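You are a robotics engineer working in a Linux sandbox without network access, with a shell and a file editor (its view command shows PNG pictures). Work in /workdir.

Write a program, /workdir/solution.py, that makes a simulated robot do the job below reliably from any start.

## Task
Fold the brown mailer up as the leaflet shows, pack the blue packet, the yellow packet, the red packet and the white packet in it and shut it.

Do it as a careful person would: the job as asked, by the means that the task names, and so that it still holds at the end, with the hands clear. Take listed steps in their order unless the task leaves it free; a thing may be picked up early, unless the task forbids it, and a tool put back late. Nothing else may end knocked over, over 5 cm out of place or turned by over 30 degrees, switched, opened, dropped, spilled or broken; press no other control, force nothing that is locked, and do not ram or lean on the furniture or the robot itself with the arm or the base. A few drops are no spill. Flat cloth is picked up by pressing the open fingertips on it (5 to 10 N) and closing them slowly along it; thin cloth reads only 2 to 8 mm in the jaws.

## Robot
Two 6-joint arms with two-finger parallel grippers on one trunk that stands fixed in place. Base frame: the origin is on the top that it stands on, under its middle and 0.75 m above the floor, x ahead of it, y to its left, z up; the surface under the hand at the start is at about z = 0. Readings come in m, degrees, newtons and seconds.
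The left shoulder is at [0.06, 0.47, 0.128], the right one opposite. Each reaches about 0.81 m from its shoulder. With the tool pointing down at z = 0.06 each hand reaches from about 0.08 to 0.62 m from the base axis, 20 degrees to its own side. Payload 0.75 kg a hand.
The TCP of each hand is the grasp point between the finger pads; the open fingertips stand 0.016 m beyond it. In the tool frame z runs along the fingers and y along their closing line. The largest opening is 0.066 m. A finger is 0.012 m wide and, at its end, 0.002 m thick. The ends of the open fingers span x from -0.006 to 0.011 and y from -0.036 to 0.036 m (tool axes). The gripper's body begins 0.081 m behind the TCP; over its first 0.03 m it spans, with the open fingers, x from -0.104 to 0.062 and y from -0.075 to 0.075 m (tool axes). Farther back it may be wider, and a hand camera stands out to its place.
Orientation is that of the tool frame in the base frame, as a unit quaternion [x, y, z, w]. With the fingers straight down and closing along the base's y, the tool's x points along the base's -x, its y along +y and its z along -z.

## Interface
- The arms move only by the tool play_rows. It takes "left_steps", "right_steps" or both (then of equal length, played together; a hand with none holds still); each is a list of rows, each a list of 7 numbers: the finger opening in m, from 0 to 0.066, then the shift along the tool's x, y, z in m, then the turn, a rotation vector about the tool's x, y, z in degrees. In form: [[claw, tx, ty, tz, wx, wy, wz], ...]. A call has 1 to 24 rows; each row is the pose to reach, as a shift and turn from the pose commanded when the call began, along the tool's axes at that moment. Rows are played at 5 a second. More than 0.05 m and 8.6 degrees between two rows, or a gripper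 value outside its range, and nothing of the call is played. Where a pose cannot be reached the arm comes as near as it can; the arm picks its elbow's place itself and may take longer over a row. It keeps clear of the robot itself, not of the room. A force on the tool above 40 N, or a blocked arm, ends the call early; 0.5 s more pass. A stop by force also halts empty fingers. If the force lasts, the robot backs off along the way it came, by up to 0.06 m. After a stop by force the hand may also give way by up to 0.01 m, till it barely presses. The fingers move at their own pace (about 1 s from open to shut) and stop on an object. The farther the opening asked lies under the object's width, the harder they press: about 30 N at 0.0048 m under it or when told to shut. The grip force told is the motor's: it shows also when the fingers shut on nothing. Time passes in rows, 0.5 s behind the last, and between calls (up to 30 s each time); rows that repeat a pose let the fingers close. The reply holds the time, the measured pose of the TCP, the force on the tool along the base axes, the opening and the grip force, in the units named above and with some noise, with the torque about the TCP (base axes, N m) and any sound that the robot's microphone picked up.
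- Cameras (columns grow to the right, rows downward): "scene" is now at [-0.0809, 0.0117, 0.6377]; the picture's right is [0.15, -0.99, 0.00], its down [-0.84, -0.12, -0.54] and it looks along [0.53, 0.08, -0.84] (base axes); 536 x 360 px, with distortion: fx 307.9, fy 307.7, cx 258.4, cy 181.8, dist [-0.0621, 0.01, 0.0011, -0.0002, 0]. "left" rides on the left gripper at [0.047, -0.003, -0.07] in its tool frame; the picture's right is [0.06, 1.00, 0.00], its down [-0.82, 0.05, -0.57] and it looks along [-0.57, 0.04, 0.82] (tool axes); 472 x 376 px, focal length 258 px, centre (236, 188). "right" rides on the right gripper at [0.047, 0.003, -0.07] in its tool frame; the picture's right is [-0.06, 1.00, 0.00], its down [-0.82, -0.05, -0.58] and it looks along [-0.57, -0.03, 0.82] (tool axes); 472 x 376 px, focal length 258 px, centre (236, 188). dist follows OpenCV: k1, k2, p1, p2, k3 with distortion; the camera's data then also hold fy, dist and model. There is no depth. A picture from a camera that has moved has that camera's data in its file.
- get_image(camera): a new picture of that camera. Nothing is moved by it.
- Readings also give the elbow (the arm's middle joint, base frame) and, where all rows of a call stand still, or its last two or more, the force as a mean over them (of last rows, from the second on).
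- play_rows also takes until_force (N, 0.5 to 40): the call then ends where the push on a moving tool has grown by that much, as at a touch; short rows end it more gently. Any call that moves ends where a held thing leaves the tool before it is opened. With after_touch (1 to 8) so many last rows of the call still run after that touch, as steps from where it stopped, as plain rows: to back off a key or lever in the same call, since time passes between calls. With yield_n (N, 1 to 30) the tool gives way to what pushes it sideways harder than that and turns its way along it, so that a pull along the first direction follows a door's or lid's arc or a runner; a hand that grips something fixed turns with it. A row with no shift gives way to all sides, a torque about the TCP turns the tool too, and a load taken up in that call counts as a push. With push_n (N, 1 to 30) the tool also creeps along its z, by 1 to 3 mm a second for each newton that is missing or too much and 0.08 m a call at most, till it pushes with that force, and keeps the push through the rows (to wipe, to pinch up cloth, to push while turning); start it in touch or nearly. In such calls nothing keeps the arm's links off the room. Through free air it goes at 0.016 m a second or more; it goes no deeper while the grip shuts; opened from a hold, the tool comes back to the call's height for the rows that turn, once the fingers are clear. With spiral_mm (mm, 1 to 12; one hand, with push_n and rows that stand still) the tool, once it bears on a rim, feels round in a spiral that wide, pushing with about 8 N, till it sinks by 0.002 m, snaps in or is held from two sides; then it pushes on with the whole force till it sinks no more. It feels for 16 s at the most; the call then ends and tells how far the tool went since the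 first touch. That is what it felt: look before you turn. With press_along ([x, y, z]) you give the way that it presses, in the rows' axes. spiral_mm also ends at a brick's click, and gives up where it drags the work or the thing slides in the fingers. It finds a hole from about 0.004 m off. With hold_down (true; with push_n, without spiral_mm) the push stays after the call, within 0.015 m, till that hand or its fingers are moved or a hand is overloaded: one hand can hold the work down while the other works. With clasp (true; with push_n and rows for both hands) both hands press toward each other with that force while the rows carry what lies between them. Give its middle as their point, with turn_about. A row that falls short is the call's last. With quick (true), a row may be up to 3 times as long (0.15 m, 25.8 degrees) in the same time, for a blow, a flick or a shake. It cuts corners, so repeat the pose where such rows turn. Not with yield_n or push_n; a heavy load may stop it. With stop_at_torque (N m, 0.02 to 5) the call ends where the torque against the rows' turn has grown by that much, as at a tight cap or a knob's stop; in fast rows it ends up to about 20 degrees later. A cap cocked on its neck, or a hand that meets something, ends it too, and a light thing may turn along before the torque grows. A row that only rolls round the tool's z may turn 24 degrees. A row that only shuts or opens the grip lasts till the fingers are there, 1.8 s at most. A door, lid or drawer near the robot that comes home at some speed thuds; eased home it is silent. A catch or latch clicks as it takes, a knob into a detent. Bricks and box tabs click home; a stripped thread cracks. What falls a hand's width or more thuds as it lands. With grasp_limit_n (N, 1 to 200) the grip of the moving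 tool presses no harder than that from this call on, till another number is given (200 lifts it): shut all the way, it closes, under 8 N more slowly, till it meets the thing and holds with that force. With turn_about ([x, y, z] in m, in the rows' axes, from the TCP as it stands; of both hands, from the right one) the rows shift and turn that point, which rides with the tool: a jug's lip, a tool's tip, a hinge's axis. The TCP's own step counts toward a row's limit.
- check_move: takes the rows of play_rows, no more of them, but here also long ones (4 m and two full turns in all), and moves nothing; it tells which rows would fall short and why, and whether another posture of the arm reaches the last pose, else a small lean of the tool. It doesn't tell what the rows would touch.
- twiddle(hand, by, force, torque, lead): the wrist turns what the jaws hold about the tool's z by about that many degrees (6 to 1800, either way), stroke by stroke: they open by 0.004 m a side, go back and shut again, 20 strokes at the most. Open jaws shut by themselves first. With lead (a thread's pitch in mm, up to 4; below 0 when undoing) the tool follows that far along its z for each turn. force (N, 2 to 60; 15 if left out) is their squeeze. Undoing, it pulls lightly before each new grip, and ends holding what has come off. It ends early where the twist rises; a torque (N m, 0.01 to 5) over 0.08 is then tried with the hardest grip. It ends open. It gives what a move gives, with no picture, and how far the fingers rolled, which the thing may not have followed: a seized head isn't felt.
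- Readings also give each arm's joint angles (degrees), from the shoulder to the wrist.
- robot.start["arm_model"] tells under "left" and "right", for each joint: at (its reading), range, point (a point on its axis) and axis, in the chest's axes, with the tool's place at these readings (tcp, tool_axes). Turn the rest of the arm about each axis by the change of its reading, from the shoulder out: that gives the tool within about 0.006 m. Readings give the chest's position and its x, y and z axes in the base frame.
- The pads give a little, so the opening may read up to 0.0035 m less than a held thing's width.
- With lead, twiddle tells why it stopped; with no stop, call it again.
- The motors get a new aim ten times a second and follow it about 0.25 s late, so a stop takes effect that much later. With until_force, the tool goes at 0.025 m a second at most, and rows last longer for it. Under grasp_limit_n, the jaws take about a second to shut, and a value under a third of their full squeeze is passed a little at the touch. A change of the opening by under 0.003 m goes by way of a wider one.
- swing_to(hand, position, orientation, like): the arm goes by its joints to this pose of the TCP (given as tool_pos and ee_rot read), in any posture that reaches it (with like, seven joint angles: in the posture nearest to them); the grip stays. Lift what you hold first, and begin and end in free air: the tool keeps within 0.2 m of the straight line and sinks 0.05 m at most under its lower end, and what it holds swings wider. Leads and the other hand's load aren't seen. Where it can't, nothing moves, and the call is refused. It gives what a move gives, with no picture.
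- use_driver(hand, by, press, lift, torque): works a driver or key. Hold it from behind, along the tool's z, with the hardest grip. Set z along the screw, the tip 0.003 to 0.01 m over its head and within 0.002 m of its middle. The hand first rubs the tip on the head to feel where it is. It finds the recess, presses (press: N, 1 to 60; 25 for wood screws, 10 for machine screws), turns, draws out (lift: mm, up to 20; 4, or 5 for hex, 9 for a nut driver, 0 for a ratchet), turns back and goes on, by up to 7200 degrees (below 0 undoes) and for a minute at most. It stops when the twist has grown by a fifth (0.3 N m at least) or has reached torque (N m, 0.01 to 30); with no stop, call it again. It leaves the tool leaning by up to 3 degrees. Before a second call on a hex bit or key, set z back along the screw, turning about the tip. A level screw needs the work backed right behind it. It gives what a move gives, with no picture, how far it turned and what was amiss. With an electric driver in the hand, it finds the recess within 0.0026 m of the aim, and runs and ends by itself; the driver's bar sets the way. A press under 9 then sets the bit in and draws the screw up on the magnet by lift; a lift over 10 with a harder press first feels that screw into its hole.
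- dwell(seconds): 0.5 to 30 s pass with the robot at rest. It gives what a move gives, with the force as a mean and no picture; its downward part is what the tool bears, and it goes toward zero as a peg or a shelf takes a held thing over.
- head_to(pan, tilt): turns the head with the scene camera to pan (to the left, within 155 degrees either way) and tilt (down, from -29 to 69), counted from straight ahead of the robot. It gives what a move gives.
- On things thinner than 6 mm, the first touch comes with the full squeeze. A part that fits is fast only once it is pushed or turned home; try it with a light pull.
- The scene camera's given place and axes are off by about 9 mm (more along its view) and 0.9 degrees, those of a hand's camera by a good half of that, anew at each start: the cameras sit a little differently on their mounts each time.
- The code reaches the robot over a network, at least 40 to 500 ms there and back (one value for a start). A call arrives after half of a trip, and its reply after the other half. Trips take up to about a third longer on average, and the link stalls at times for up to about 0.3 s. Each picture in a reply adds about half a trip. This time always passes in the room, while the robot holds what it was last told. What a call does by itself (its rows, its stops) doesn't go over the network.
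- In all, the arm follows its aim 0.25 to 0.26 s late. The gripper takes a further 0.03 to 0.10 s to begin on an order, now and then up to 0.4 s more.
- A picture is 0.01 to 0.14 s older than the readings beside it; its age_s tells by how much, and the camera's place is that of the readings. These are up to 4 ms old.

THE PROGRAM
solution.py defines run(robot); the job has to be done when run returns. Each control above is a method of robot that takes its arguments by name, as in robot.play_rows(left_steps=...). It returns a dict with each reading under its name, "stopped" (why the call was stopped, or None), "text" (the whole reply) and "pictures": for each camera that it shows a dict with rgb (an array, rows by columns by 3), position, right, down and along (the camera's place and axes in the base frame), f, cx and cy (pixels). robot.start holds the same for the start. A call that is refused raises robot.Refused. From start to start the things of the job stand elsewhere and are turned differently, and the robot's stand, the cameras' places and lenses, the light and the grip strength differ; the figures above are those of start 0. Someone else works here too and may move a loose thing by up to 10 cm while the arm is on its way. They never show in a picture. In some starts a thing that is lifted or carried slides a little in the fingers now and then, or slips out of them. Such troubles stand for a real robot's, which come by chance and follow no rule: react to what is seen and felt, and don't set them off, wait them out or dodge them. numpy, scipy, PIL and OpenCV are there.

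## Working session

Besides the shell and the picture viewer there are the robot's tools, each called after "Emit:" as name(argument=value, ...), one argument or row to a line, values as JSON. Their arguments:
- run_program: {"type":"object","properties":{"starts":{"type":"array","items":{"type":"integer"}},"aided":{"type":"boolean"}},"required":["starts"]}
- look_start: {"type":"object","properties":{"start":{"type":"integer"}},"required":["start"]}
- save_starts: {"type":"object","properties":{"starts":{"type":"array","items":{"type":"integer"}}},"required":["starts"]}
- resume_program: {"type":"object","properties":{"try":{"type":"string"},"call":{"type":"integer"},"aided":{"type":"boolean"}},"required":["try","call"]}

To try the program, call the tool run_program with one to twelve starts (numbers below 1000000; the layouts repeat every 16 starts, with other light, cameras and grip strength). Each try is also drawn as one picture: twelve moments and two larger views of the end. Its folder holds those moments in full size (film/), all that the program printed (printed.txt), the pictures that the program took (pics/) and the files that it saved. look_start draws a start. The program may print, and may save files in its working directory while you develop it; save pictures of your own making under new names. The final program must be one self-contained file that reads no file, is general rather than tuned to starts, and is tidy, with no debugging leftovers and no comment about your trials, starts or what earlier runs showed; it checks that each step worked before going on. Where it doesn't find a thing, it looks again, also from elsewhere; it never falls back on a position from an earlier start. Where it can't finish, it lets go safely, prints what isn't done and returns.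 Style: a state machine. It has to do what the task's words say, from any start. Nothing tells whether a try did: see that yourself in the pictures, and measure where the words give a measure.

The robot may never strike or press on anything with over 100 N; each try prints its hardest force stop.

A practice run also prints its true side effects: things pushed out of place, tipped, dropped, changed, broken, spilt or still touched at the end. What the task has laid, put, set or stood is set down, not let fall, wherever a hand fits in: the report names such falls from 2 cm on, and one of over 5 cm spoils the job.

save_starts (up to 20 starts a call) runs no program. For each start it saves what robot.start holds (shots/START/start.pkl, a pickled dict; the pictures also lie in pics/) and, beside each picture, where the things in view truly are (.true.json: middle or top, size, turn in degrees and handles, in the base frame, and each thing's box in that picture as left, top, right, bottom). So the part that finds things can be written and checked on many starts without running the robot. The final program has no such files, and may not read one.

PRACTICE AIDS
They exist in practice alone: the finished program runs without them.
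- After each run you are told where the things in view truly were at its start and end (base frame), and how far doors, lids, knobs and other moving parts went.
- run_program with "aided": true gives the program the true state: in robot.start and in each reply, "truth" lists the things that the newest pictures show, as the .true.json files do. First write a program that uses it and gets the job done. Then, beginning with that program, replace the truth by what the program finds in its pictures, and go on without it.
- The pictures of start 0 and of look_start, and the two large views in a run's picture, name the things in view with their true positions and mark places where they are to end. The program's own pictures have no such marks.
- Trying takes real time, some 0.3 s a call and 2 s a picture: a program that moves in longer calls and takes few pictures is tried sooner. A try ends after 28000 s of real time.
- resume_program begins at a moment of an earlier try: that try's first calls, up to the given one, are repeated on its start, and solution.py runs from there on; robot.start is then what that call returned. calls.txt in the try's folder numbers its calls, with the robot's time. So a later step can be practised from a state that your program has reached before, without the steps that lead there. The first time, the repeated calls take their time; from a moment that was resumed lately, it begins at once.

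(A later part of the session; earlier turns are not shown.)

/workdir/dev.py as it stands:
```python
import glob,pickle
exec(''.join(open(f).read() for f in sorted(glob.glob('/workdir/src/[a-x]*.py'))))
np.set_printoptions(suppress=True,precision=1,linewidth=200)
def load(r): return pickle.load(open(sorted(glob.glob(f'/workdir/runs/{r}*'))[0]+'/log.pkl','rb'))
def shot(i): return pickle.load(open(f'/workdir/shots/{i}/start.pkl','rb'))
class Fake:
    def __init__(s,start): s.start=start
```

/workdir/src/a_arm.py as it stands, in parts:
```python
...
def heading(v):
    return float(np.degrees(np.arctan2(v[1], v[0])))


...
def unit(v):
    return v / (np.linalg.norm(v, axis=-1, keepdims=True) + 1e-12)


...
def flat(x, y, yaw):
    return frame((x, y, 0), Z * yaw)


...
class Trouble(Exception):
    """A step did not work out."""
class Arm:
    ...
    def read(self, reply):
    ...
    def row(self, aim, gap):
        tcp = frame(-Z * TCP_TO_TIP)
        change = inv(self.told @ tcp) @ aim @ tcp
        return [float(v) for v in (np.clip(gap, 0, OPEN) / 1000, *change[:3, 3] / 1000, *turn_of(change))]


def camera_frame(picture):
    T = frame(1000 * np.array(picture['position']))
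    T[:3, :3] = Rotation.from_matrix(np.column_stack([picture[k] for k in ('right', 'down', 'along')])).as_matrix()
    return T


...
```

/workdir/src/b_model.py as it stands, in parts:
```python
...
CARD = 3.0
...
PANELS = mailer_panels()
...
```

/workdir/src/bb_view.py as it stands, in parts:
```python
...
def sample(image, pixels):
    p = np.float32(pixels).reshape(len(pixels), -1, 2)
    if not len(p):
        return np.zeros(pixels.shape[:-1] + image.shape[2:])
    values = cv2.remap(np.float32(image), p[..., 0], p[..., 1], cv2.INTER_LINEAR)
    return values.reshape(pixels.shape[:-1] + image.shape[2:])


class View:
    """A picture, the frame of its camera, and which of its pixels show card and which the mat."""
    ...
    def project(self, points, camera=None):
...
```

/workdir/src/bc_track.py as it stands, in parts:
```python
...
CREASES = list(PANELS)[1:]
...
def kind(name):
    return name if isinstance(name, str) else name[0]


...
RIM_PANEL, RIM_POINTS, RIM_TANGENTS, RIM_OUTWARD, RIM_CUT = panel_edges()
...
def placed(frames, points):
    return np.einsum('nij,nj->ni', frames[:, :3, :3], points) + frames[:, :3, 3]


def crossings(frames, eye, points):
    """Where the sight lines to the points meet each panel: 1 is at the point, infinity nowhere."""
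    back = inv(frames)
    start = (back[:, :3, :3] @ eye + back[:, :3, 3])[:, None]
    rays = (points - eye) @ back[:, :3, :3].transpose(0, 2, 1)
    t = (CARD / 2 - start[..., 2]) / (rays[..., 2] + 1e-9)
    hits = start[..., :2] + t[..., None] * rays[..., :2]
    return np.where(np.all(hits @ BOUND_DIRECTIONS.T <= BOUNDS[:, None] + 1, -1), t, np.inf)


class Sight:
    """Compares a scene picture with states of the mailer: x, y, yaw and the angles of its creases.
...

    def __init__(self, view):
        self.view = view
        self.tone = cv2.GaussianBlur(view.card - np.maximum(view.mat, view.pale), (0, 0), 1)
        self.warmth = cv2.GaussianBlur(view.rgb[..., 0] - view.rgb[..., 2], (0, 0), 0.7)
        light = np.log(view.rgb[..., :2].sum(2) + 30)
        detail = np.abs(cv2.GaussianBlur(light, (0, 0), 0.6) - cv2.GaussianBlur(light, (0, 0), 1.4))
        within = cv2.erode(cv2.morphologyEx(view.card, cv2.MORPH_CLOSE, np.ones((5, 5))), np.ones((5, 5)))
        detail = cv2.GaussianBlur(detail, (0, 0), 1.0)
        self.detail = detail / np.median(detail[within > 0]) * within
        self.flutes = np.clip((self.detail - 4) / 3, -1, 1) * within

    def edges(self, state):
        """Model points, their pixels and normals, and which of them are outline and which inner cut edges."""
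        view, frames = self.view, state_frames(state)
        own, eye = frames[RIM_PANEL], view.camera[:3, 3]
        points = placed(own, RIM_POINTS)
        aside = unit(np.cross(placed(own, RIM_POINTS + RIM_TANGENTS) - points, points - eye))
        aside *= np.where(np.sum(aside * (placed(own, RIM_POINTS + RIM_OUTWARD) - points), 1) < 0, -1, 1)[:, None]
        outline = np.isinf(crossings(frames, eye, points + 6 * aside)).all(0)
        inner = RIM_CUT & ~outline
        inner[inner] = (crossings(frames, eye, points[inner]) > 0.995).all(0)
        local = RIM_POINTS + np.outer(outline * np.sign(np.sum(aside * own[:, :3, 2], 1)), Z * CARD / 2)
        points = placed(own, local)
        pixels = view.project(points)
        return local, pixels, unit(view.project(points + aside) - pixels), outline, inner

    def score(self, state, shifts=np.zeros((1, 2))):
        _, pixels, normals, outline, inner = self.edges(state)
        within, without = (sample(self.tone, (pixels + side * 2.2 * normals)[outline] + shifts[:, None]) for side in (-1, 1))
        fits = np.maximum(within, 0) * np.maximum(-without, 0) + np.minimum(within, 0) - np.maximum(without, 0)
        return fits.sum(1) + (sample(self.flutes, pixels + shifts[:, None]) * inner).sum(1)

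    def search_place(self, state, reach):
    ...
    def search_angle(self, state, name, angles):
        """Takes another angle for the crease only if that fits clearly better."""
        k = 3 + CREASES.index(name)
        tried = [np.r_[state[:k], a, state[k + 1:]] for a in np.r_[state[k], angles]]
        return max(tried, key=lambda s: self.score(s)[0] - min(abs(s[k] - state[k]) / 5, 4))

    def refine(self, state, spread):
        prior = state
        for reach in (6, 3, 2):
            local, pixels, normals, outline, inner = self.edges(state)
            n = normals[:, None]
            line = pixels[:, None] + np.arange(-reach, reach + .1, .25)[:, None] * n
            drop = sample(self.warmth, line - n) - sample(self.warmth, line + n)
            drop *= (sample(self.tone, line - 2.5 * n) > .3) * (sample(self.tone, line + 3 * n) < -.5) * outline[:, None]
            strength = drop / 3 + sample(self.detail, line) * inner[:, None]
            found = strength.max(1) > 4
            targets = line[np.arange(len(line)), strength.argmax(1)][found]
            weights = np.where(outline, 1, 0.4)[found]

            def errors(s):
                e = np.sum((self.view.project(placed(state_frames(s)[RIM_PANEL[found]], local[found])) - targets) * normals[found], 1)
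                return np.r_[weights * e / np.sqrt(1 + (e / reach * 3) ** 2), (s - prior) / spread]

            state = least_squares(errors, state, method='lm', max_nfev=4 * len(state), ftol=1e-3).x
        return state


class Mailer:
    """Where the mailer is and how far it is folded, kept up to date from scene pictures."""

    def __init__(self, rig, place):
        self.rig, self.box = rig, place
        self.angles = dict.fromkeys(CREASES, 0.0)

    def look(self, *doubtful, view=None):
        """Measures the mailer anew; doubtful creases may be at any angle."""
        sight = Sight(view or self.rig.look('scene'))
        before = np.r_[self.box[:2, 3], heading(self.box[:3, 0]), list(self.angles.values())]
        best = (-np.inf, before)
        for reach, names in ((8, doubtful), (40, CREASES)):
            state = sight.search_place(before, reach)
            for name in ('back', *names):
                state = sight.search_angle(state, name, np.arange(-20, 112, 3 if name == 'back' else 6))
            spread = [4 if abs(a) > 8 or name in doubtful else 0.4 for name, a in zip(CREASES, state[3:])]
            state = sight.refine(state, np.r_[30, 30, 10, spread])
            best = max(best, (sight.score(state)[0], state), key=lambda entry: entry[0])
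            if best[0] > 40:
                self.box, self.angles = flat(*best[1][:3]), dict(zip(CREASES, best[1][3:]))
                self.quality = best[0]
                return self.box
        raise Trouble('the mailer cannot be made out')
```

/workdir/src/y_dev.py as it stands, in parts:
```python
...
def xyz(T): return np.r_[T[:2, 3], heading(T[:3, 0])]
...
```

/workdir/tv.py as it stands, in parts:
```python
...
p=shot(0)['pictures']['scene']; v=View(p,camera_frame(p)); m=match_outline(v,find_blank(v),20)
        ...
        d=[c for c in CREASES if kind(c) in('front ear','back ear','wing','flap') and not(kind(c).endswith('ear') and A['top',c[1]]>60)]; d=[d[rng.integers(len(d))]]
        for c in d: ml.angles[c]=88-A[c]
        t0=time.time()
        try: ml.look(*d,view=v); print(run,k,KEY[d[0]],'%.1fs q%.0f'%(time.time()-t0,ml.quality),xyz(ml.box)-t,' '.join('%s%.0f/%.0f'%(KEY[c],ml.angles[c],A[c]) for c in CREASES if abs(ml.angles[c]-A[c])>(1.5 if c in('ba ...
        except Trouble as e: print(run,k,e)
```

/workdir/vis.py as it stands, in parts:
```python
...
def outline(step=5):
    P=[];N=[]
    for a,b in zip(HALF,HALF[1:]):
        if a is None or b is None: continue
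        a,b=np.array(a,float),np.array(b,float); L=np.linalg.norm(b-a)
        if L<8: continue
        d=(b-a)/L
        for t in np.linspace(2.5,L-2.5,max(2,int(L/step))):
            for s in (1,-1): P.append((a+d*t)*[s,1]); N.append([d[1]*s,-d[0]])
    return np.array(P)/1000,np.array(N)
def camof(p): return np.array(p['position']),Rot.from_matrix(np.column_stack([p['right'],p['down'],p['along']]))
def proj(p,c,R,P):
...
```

View /workdir/v/m.png

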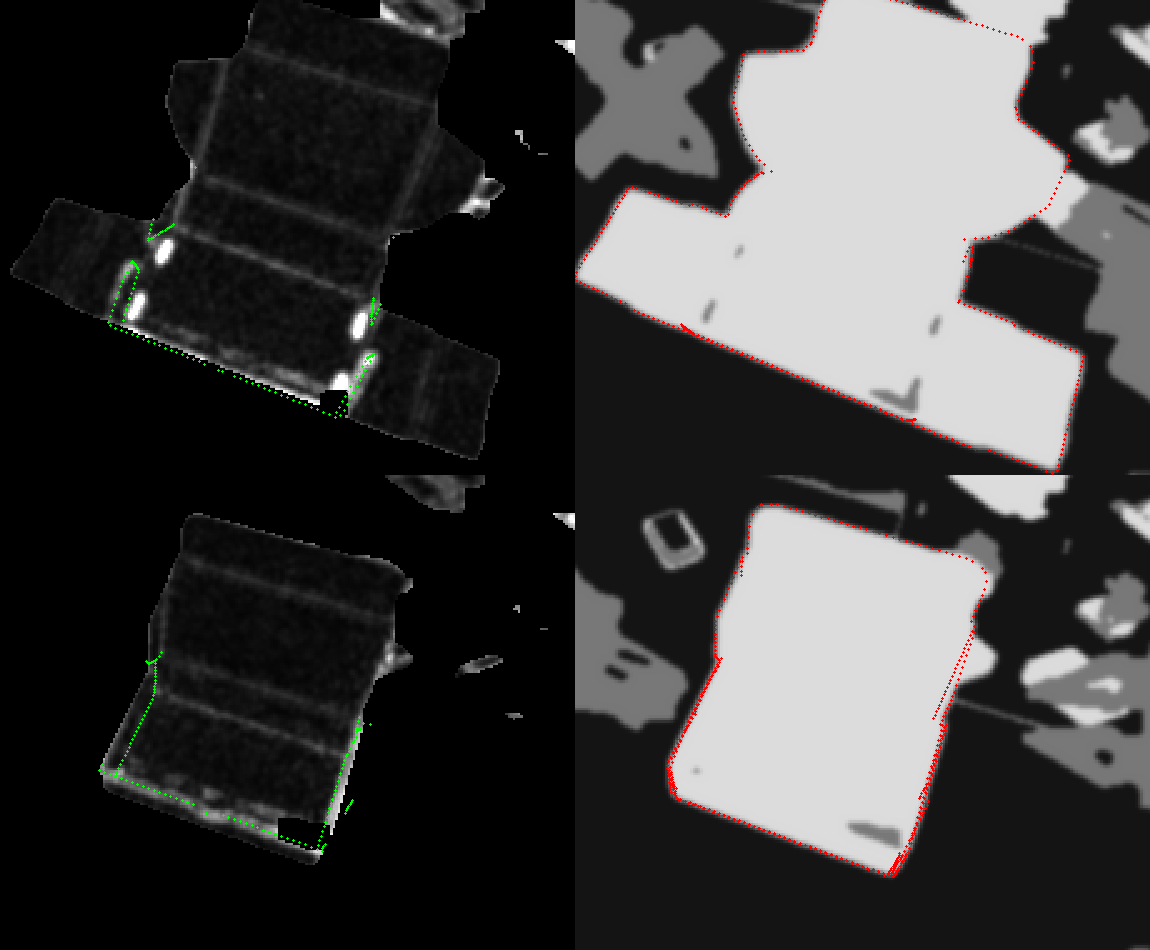

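```bash
cd /workdir && python3 - <<'E'
s=open('src/bc_track.py').read()
a=s.index("        aside *= np.where("); b=s.index("        pixels = view.project(points)\n        return local")
s=s[:a]+'''        outward = placed(own, RIM_POINTS + RIM_OUTWARD) - points
        aside *= np.where(np.sum(aside * outward, 1) < 0, -1, 1)[:, None]
        local = RIM_POINTS + np.outer(np.sign(np.sum(aside * own[:, :3, 2], 1)), Z * CARD / 2)
        others = np.arange(len(frames))[:, None] != RIM_PANEL
        outline = self.shown.copy()
        for gap in (6, 3, 0.3):
            covered = np.isfinite(crossings(frames, eye, (placed(own, local) + gap * aside)[outline]))
            outline[outline] = ~(covered & others[:, outline]).any(0)
        inner = self.shown & RIM_CUT & ~outline & (np.sum(outward * unit(eye - points), 1) > 0.3)
        inner[inner] = (crossings(frames, eye, points[inner]) > 0.995).all(0)
        local[inner] = RIM_POINTS[inner]
        points = placed(own, local)
'''+s[b:]
s=s.replace("BOUNDS[:, None] + 1,","BOUNDS[:, None],")
s=s.replace('''    def __init__(self, view):
        self.view = view
''','''    def __init__(self, view, hidden):
        self.view = view
        self.shown = np.array([name not in hidden for name in PANELS])[RIM_PANEL]
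''')
s=s.replace("            strength = drop / 3 + sample(self.detail, line) * inner[:, None]\n","            detail = sample(self.detail, line)\n            strength = drop / 3 + detail * (inner & (detail.min(1) > 0))[:, None]\n")
a=s.index("class Mailer")
s=s[:a]+'''LOCKED = {'front ear': 89.6, 'back ear': 89.6, 'outer': 89.6, 'top': 85, 'inner': 95}


class Mailer:
    """Where the mailer is and how far it is folded, kept up to date from scene pictures."""

    def __init__(self, rig, place):
        self.rig, self.box = rig, place
        self.angles, self.fixed = dict.fromkeys(CREASES, 0.0), set()

    def lock(self, side):
        angles = {'front': 86, **{(part, side): angle for part, angle in LOCKED.items()}}
        self.angles.update(angles)
        self.fixed.update(angles)

    def look(self, expected=(), view=None):
        """Measures the mailer anew. Creases with an expected angle have been worked on and may be anywhere."""
        self.angles.update(expected)
        sight = Sight(view or self.rig.look('scene'), [name for name in self.fixed if kind(name) in ('front ear', 'back ear', 'inner')])
        before = np.r_[self.box[:2, 3], heading(self.box[:3, 0]), list(self.angles.values())]
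        best = (-np.inf, before)
        for reach, names, enough in ((8, list(expected), 130), (40, [name for name in CREASES if name not in self.fixed], 60)):
            state = before
            for _ in range(2):
                state = sight.search_place(state, reach)
                for name in names:
                    state = sight.search_angle(state, name, np.arange(-20, 112, 3 if name in ('back', 'lid') else 6))
                state = sight.search_angle(state, 'back', state[3 + CREASES.index('back')] + np.arange(-16, 17, 2))
            spread = [0.1 if name in self.fixed else 4 if abs(a) > 8 or name in expected else 0.4 for name, a in zip(CREASES, state[3:])]
            state = sight.refine(state, np.r_[30, 30, 10, spread])
            best = max(best, (sight.score(state)[0], state), key=lambda entry: entry[0])
            if best[0] > enough:
                self.box, self.angles = flat(*best[1][:3]), dict(zip(CREASES, best[1][3:]))
                self.quality = best[0]
                return self.box
        raise Trouble('the mailer cannot be made out')
'''
open('src/bc_track.py','w').write(s)
s=open('tv.py').read()
s=s.replace("        for c in d: ml.angles[c]=88-A[c]\n","""        for s in (1,-1):
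            if A['top',s]>70 and A['inner',s]>90: ml.lock(s)
""").replace("ml.look(*d,view=v)","ml.look({c:88-A[c] for c in d},view=v)").replace("xyz(ml.box)-t,","xyz(ml.box)-t+(2.6,2.5,.6),").replace("(1.5 if c in('back','front','lid') else 5)","(1.5 if c in('back','lid') else 4 if c=='front' else 8)")
open('tv.py','w').write(s)
E
python3 tv.py 055 059 061 064 068; cat > pk.py <<'E'
exec(open('/workdir/dev.py').read()); import json
rows=[]; names=set()
for i in range(16):
    s=shot(i); T=json.load(open(sorted(glob.glob(f'shots/{i}/pics/*scene*.true.json'))[0])); T=T if isinstance(T,list) else T['things']; p=s['pictures']['scene']; v=View(p,camera_frame(p)); row=[]
    names|={t['name'] for t in T if 'mailer' not in t['name']}
    for c in ('blue','yellow','red','white'):
        t=[t for t in T if t['name']==c+' packet']
        row.append(cv2.resize(cv2.getRectSubPix(np.uint8(p['rgb']),(40,40),tuple(map(float,v.project(1000*np.array(t[0]['centre']))))),None,fx=3,fy=3,interpolation=cv2.INTER_CUBIC) if t else np.zeros((120,120,3),np.uint8))
    rows.append(np.hstack(row))
cv2.imwrite('v/m.png',np.hstack([np.vstack(rows[:8]),np.vstack(rows[8:])])[...,::-1]); print(names)
E
python3 pk.py
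```

```text
[ -4.5  -1.3 -28.6  -0.3   0.2   1.3]
055 15 lfe 0.7s q266 [ 0.3 -0.1  0.3] 
055 30 rlw 0.6s q280 [0.3 0.1 0.3] rlw15/0
055 40 lbe 0.6s q266 [-0.1 -0.2 -0.2] 
055 46 llw 0.6s q239 [-0.1 -0.  -0.1] 
055 51 rfe 0.6s q287 [ 0.  -0.4 -0.2] rfe2/82
055 58 rfe 0.6s q263 [-0.1 -0.7 -0.2] 
055 65 llw 0.6s q233 [ 0.1 -0.9 -0.1] 
055 67 lfe 0.7s q191 [ 0.1 -0.7 -0.1] fw80/87 lfe-2/74
055 69 lbe 0.6s q230 [ 0.1 -1.1 -0.1] 
055 72 lfe 0.7s q229 [ 0.2 -0.1 -0.1] 
059 1 lfe 0.6s q238 [-0.1 -0.5 -0.2] 
059 3 rlw 0.6s q248 [ 0.1  0.3 -0.1] 
059 24 llw 0.6s q200 [-0.3 -0.3  0.3] 
059 26 lfe 0.7s q200 [-0.3 -0.2  0.4] lfe94/77
061 3 llw 0.7s q201 [-0.4 -0.8  0.3] 
061 7 lbe 0.7s q183 [ 0.4  0.7 -0.2] lbe70/82
061 14 lbe 0.7s q172 [ 0.1  0.9 -0.5] 
061 17 llw 0.7s q205 [-0.2 -0.6  0.1] 
061 23 llw 0.7s q164 [-0.1  0.1 -0.2] lwt85/76 liw95/104 llw94/1
064 5 rlw 0.7s q162 [ 0.3  0.2 -0.3] 
064 14 rlw 0.7s q243 [-0.3  0.5  0.2] 
064 17 rlw 0.7s q198 [-0.  -0.4 -0.2] 
064 25 tf 0.7s q228 [-0.2  0.1  0.3] bw91/89 tf-20/-0
064 28 rlw 0.7s q174 [-0.2 -0.3 -0.6] 
064 37 llw 0.7s q243 [ 0.  -0.   0.2] 
064 42 tf 0.7s q243 [ 0.1 -0.3  0.2] 
064 53 llw 0.7s q163 [-0.3 -0.5  0.3] l72/74 llw72/90
064 58 llw 0.5s q173 [ 0.2 -0.1 -0.5] llw-14/90
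068 4 llw 0.6s q251 [0.4 0.2 0.3] 
068 19 llw 0.5s q308 [0.8 0.3 0.3] l93/91 llw59/89
068 21 tf 0.5s q297 [0.7 0.3 0.4] 
{'blue packet', 'red packet', 'leaflet', 'white hanger frame', 'small grey hook', 'large grey hook', 'yellow packet', 'wide steel spring', 'white packet', 'teal dryer arm', 'black grip pad', 'white neck cover'}
```

View /workdir/v/m.png

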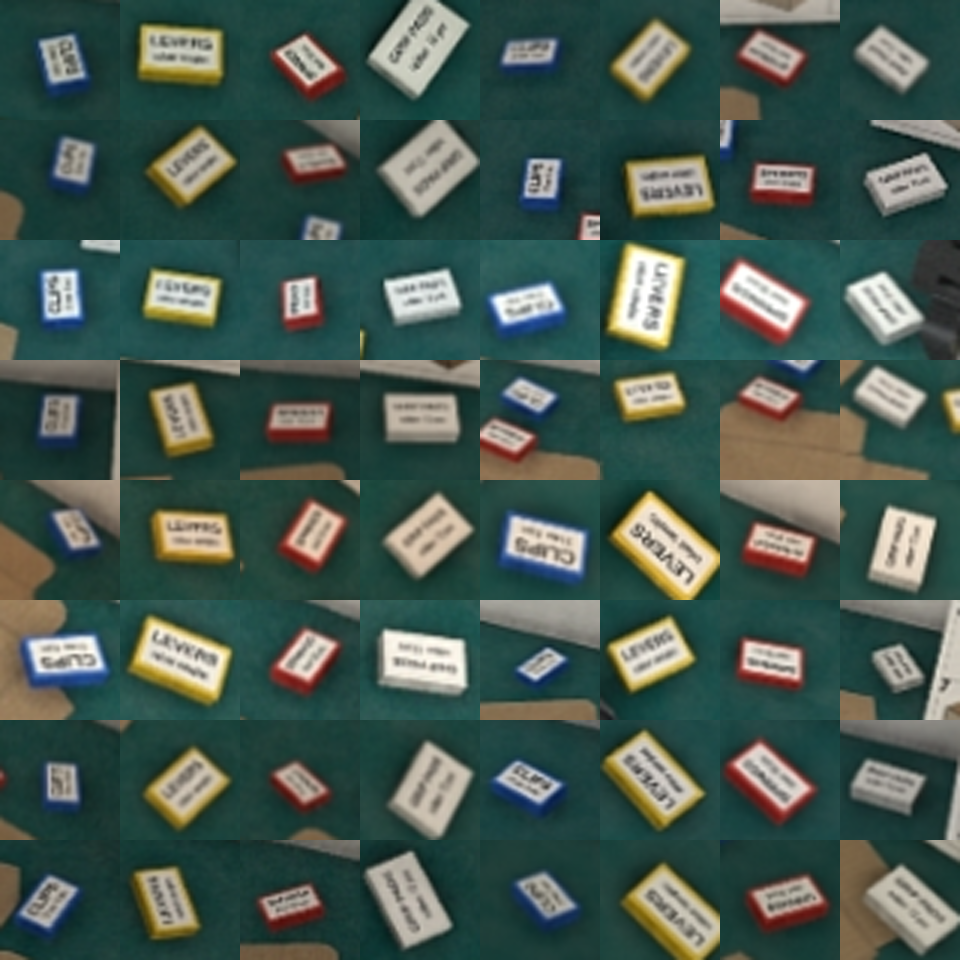

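```bash
cd /workdir && wc -l src/*.py && ls . ex
```

```text
  309 src/a_arm.py
   42 src/b_model.py
  222 src/bb_view.py
  169 src/bc_track.py
   81 src/c_moves.py
  209 src/d_fold.py
   25 src/e_pack.py
   82 src/f_lid.py
   78 src/y_dev.py
 1217 total
.:
__pycache__
an1.py
an10.py
an11.py
an2.py
an3.py
an4.py
an5.py
an6.py
an7.py
an8.py
an9.py
base.py
crop.py
dev.py
dry.py
end.sh
ex
geo.py
last.sh
mk.sh
mont.py
o1.py
o2.py
opt.py
out.sh
ov.py
pics
pk.py
plan.py
plot.py
pnp.pkl
runs
shots
solution.py
src
start0
tr.py
tv.py
txt.py
v
vis.py

ex:
e1.py
e10.py
e11.py
e12.py
e13.py
e14.py
e15.py
e16.py
e17.py
e18.py
e19.py
e2.py
e20.py
e21.py
e22.py
e23.py
e24.py
e25.py
e3.py
e4.py
e5.py
e6.py
e7.py
e8.py
e9.py
```

```bash
cd /workdir && cat src/a_arm.py src/b_model.py
```

```text
import itertools
import re
from collections import namedtuple

import cv2
import numpy as np
from scipy.optimize import least_squares
from scipy.spatial.transform import Rotation

# ---------------------------------------------------------------- geometry
# Lengths are in mm and angles in degrees; a frame is a 4 x 4 matrix.

HANDS = ('left', 'right')
X, Y, Z = np.eye(3)


def sin(a):
    return np.sin(np.radians(a))


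def cos(a):
    return np.cos(np.radians(a))


def heading(v):
    return float(np.degrees(np.arctan2(v[1], v[0])))


def wrap(a, period=360):
    return (a + period / 2) % period - period / 2


def unit(v):
    return v / (np.linalg.norm(v, axis=-1, keepdims=True) + 1e-12)


def frame(shift=(0, 0, 0), turn=(0, 0, 0)):
    T = np.eye(4)
    T[:3, :3] = cv2.Rodrigues(np.radians(np.array(turn, float)))[0]
    T[:3, 3] = shift
    return T


def rot(axis, angle):
    return frame(turn=axis * angle)


def flat(x, y, yaw):
    return frame((x, y, 0), Z * yaw)


def inv(T):
    return np.linalg.inv(T)


def at(T, points):
    return np.asarray(points, float) @ T[:3, :3].T + T[:3, 3]


def turn_of(T):
    return Rotation.from_matrix(T[:3, :3]).as_rotvec(degrees=True)


def blend(A, B, t):
    T = A @ frame(turn=turn_of(inv(A) @ B) * t)
    T[:3, 3] = A[:3, 3] + (B[:3, 3] - A[:3, 3]) * t
    return T


# ---------------------------------------------------------------- arms

UPPER_ARM, FOREARM, WRIST_TO_TIP, TCP_TO_TIP, ELBOW_CRANK = 305.9, 300.0, 215.7, 16.0, 11.22
SHOULDER = {'left': np.array([60, 470, 128.]), 'right': np.array([60, -470, 128.])}
MIRROR = {'left': np.array([-1, 1, 1, -1, 1, -1]), 'right': np.ones(6)}
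STIFFNESS = np.array([1150, 5000, 4500, 1300, 1800, 400.])  # N mm per degree
OPEN, SHUT = 66.0, 1.0

# A pose is that of the point midway between the fingertips; push is the force to exert there.
Step = namedtuple('Step', 'pose gap push', defaults=(None, (0, 0, 0)))


def links(hand, q):
    """Frames after each joint; the last one is that of the fingertips."""
    waist = frame(SHOULDER[hand], Z * q[0])
    upper = waist @ rot(Y, q[1] + ELBOW_CRANK)
    fore = upper @ frame(Z * UPPER_ARM, Y * (q[2] - ELBOW_CRANK - 90))
    roll = fore @ frame(X * FOREARM, X * q[3])
    pitch = roll @ rot(Y, q[4])
    return waist, upper, fore, roll, pitch, pitch @ frame(X * WRIST_TO_TIP, X * q[5]) @ rot(Y, 90)


def forward(hand, q):
    return links(hand, q)[-1]


def inverse(hand, T):
    """Joint angles for a pose, elbow up and wrist bent down; None beyond reach."""
    w = at(T, -Z * WRIST_TO_TIP) - SHOULDER[hand]
    a, b, d = UPPER_ARM, FOREARM, np.linalg.norm(w)
    if d > a + b - 0.5:
        return None
    lean = np.arctan2(np.hypot(w[0], w[1]), w[2]) - np.arccos((a * a + d * d - b * b) / (2 * a * d))
    shoulder = np.degrees(lean) - ELBOW_CRANK
    elbow = 180 + ELBOW_CRANK - np.degrees(np.arccos((a * a + b * b - d * d) / (2 * a * b)))
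    W = (rot(Z, heading(w)) @ rot(Y, shoulder + elbow - 90)).T @ T @ rot(Y, -90)
    wrist = np.arctan2(W[1, 0], -W[2, 0]), np.arccos(np.clip(W[0, 0], -1, 1)), np.arctan2(W[0, 1], W[0, 2])
    return np.array([heading(w), shoulder, elbow, *np.degrees(wrist)])


def joint_axes(hand, q):
    """Each joint's axis, and the fingertips' velocity per radian of it."""
    frames = links(hand, q)
    axes = np.array([F[:3, k] for F, k in zip(frames, (2, 1, 1, 0, 1, 2))])
    return axes, np.cross(axes, frames[-1][:3, 3] - [F[:3, 3] for F in frames])


def droop(hand, q, way):
    """How far each joint rests from its aim, by gravity and by friction against the way it moves."""
    axes, _ = joint_axes(hand, q)
    tool = axes @ np.cross(axes[5], -Z)
    upper, fore = sin(q[1] + ELBOW_CRANK), cos(q[1] + q[2] - 90)
    rising = np.array([-.14, -.78 + .28 * upper + .87 * fore, -.49 + .58 * fore + .05 * tool[2],
                       -.18 + .51 * tool[3], -.23 + .17 * tool[4], -.24])
    falling = np.array([.14, .27 + 1.45 * upper + .8 * fore + .29 * tool[1], .03 + .98 * fore + .09 * tool[2],
                        .18 + .51 * tool[3], .23 + .17 * tool[4], .24])
    return (rising + falling) / 2 + way * (rising - falling) / 2


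def rows_between(A, B, stride, twist):
    change = inv(A) @ B
    return int(max(np.linalg.norm(change[:3, 3]) / stride, np.linalg.norm(turn_of(change)) / twist)) + 1


class Trouble(Exception):
    """A step did not work out."""


class Arm:
    """One arm: its calibration, where it is, and the pose that the robot was last told."""

    def __init__(self, hand, reply):
        self.hand = hand
        self.offsets, self.shift, self.mount_error = np.zeros(6), np.zeros(3), np.zeros(6)
        self.read(reply)
        self.gap = min(self.width + 0.1, OPEN)
        self.mount = inv(self.reported) @ camera_frame(reply['pictures'][hand])
        self.resync()

    def read(self, reply):
        h = self.hand
        self.reported = frame(1000 * np.array(reply[h + '_tool_pos']),
                              Rotation.from_quat(reply[h + '_ee_rot']).as_rotvec(degrees=True)) @ frame(Z * TCP_TO_TIP)
        self.q = np.delete(reply[h + '_joint angles'], 2) * MIRROR[h]
        rest = self.reported[:3, 3] - forward(h, self.q)[:3, 3]
        self.q += np.degrees(np.linalg.pinv(joint_axes(h, self.q)[1].T) @ rest)
        self.force = np.array(reply.get(h + '_mean force', reply[h + '_force']))
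        self.width = 1000 * reply[h + '_grip_width']

    def resync(self):
        self.told, self.way = self.reported, np.zeros(6)
        self.goal, self.goal_q, self.push = self.pose, self.q.copy(), np.zeros(3)

    def true_pose(self, q):
        return frame(self.shift) @ forward(self.hand, q + self.offsets)

    def joints_for(self, pose):
        q = inverse(self.hand, frame(-self.shift) @ pose)
        return None if q is None else q - self.offsets

    def reaches(self, pose):
        q = self.joints_for(pose)
        return q is not None and np.all(q > [-170, -100, 32, -170, 12, -168]) and np.all(q < [170, 67, 168, 170, 122, 168])

    @property
    def pose(self):
        return self.true_pose(self.q)

    @property
    def tip(self):
        return self.pose[:3, 3]

    @property
    def camera(self):
        return self.pose @ self.mount @ frame(self.mount_error[:3], self.mount_error[3:])

    def calibrate(self, values):
        self.offsets, self.shift, self.mount_error = values[:6], values[6:9], values[9:]
        self.goal = self.true_pose(self.goal_q)

    def way_to(self, pose):
        """Poses on a straight line to the given one that turn the way the wrist can."""
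        q = self.joints_for(pose)
        if q is None:
            raise Trouble(f'the {self.hand} hand cannot reach {np.round(pose[:3, 3])}')
        leans, rolls = [], []
        for T, joints in ((self.goal, self.goal_q), (pose, q)):
            leans.append(unit(np.cross(T[:3, 2], Z)) * np.degrees(np.arccos(np.clip(-T[2, 2], -1, 1))))
            near = joints[0] - joints[3] - joints[5]
            rolls.append(near + wrap(heading(-(frame(turn=-leans[-1]) @ T)[:3, 0]) - near))
        return [frame(point, tilt) @ lean(roll, 0) for point, tilt, roll in
                zip(*(np.linspace(*ends, 4)[1:] for ends in ((self.goal[:3, 3], pose[:3, 3]), leans, rolls)))]

    def subdivide(self, steps, stride, twist):
        """The path through the steps, cut into rows."""
        rows, last = [], Step(self.goal, self.gap, self.push)
        for step in steps:
            step = step if isinstance(step, Step) else Step(step)
            step = Step(last.pose if step.pose is None else step.pose,
                        last.gap if step.gap is None else step.gap, np.array(step.push, float))
            n = max(rows_between(last.pose, step.pose, stride, twist),
                    abs(step.gap - last.gap) / 14, np.linalg.norm(step.push - last.push) / 8)
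            for t in np.linspace(0, 1, int(np.ceil(n)) + 1)[1:]:
                rows.append(Step(blend(last.pose, step.pose, t), last.gap + (step.gap - last.gap) * t,
                                 last.push + (step.push - last.push) * t))
            last = step
        return rows

    def aim(self, step):
        """The pose to tell the robot so that the fingertips truly get to the step."""
        q = self.joints_for(step.pose)
        if q is None:
            raise Trouble(f'the {self.hand} hand cannot reach {np.round(step.pose[:3, 3])}')
        self.way = np.clip(self.way + (q - self.goal_q) / 0.1, -1, 1)
        self.goal, self.gap, self.push, self.goal_q = *step, q
        strain = joint_axes(self.hand, q)[1] @ step.push / STIFFNESS
        return forward(self.hand, q - droop(self.hand, q, self.way) + strain)

    def row(self, aim, gap):
        tcp = frame(-Z * TCP_TO_TIP)
        change = inv(self.told @ tcp) @ aim @ tcp
        return [float(v) for v in (np.clip(gap, 0, OPEN) / 1000, *change[:3, 3] / 1000, *turn_of(change))]


def camera_frame(picture):
    T = frame(1000 * np.array(picture['position']))
    T[:3, :3] = Rotation.from_matrix(np.column_stack([picture[k] for k in ('right', 'down', 'along')])).as_matrix()
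    return T


class Rig:
    """The robot, driven in true fingertip poses."""

    def __init__(self, robot):
        self.robot = robot
        self.left, self.right = (Arm(h, robot.start) for h in HANDS)
        self.arms = {'left': self.left, 'right': self.right}
        self.head_error = np.zeros(6)
        self.heard = ''

    def take(self, reply):
        for arm in self.arms.values():
            arm.read(reply)
        self.heard += reply['text']

    def swing(self, arm, pose=None):
        """Goes to the pose by the joints, which also ends any doubt about what the robot was told."""
        if pose is not None:
            arm.told = arm.aim(Step(pose, arm.gap, np.zeros(3)))
        self.take(self.robot.swing_to(hand=arm.hand, position=(at(arm.told, -Z * TCP_TO_TIP) / 1000).tolist(),
                                      orientation=Rotation.from_matrix(arm.told[:3, :3]).as_quat().tolist()))

    def move(self, arm, *steps, **options):
        return self.play({arm: steps}, **options)

    def play(self, paths, speed=130, twist=6.0, carrying=False, **options):
        """Moves the arms along their paths together."""
        steps = [arm.subdivide(path, speed / 5, twist) for arm, path in paths.items()]
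        rows, last = [], [arm.told for arm in paths]
        for k in range(max(map(len, steps))):
            now = [path[min(k, len(path) - 1)] for path in steps]
            aims = [arm.aim(step) for arm, step in zip(paths, now)]
            parts = max(rows_between(a, b, 46, 8.4) for a, b in zip(last, aims))
            rows += [[(blend(a, b, (i + 1) / parts), step.gap) for a, b, step in zip(last, aims, now)] for i in range(parts)]
            last = aims
        while rows:
            call = dict(zip(paths, zip(*rows[:24])))
            reply = self.robot.play_rows(**{arm.hand + '_steps': [arm.row(*r) for r in call[arm]] for arm in paths}, **options)
            self.take(reply)
            trouble = reply['stopped'] or 'out of reach' in reply['text'] and 'a pose was out of reach'
            slip = re.search(r'row (\d+).*left the tool', trouble or '')
            if trouble and (carrying or not slip):
                for arm in paths:
                    arm.resync()
                for arm in self.arms.values():
                    self.swing(arm, arm.pose if arm in paths else None)
                raise Trouble(trouble)
            done = min(int(slip[1]) if slip else 24, len(rows))
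            for arm, (aim, _) in zip(paths, rows[done - 1]):
                arm.told = aim
            for arm in self.arms.values() if slip else ():
                self.swing(arm)
            rows = rows[done:]

    def look(self, camera):
        picture = self.robot.get_image(camera=camera)['pictures'][camera]
        if camera == 'scene':
            return View(picture, camera_frame(picture) @ frame(self.head_error[:3], self.head_error[3:]))
        arm = self.arms[camera]
        return View(picture, arm.camera, arm)


def lean(azimuth, tilt, roll=0):
    """Fingers pointing down, then tilted toward the azimuth; with no roll they close along a level line."""
    return rot(Z, azimuth) @ rot(Y, 180 - tilt) @ rot(Z, roll)


def grip(point, turn, across=0):
    """The pose that has the point at the fingertips, so far along their closing line."""
    return frame(point) @ turn @ frame((-3, -across, 0))


# ---------------------------------------------------------------- the mailer
# Its frame: origin under the middle of the floor, x to the right wall, y to the lid.
# side is 1 for its right and -1 for its left; end is 1 for its back and -1 for its front.

CARD = 3.0
Panel = namedtuple('Panel', 'parent pivot axis outline')


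def mailer_panels():
    def both(half):
        return half + [(-x, y) for x, y in half[::-1]]

    panels = {
        'floor': Panel(None, None, None, both([(108, -66.5), (108, 66.5)])),
        'front': Panel('floor', -66.5 * Y, -X, both([(4, -119), (9, -123), (11, -129.3), (104, -129.3), (104, -66.5)])),
        'back': Panel('floor', 66.5 * Y, X, both([(104, 66.5), (104, 129.4)])),
        'lid': Panel('back', 129.4 * Y, X, both([(96.8, 129.4), (96.8, 259)])),
        'flap': Panel('lid', 259 * Y, X, both([(93, 259), (93, 298), (87.7, 310.7), (75, 316)]))}
    ear = [(104.7, 69.5), (167.5, 73), (167.5, 114), (143, 126), (104.7, 128)]
    for side in (1, -1):
        for name, parent, outline in (
                ('front ear', 'front', [(x, -y) for x, y in ear]), ('back ear', 'back', ear),
                ('outer', 'floor', [(108, -67.5), (171, -67.5), (171, 67.5), (108, 67.5)]),
                ('top', ('outer', side), [(171, -64.2), (177.7, -64), (177.7, 64), (171, 64.2)]),
                ('inner', ('top', side), [(177.7, -64), (239, -61.3), (239, 61.3), (177.7, 64)]),
                ('wing', 'lid', [(96.8, 134), (114, 140), (132, 156), (152, 188), (152, 235), (96.8, 252.5)])):
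            panels[name, side] = Panel(parent, side * outline[0][0] * X, -side * Y, [(side * x, y) for x, y in outline])
    return panels


PANELS = mailer_panels()


def panel_frames(box, angles):
    """For each panel, the frame that takes its points in the flat blank to where they are."""
    frames = {'floor': box}
    for name, panel in list(PANELS.items())[1:]:
        pivot = panel.pivot + Z * CARD / 2
        frames[name] = frames[panel.parent] @ frame(pivot, panel.axis * angles.get(name, 0)) @ frame(-pivot)
    return frames
```

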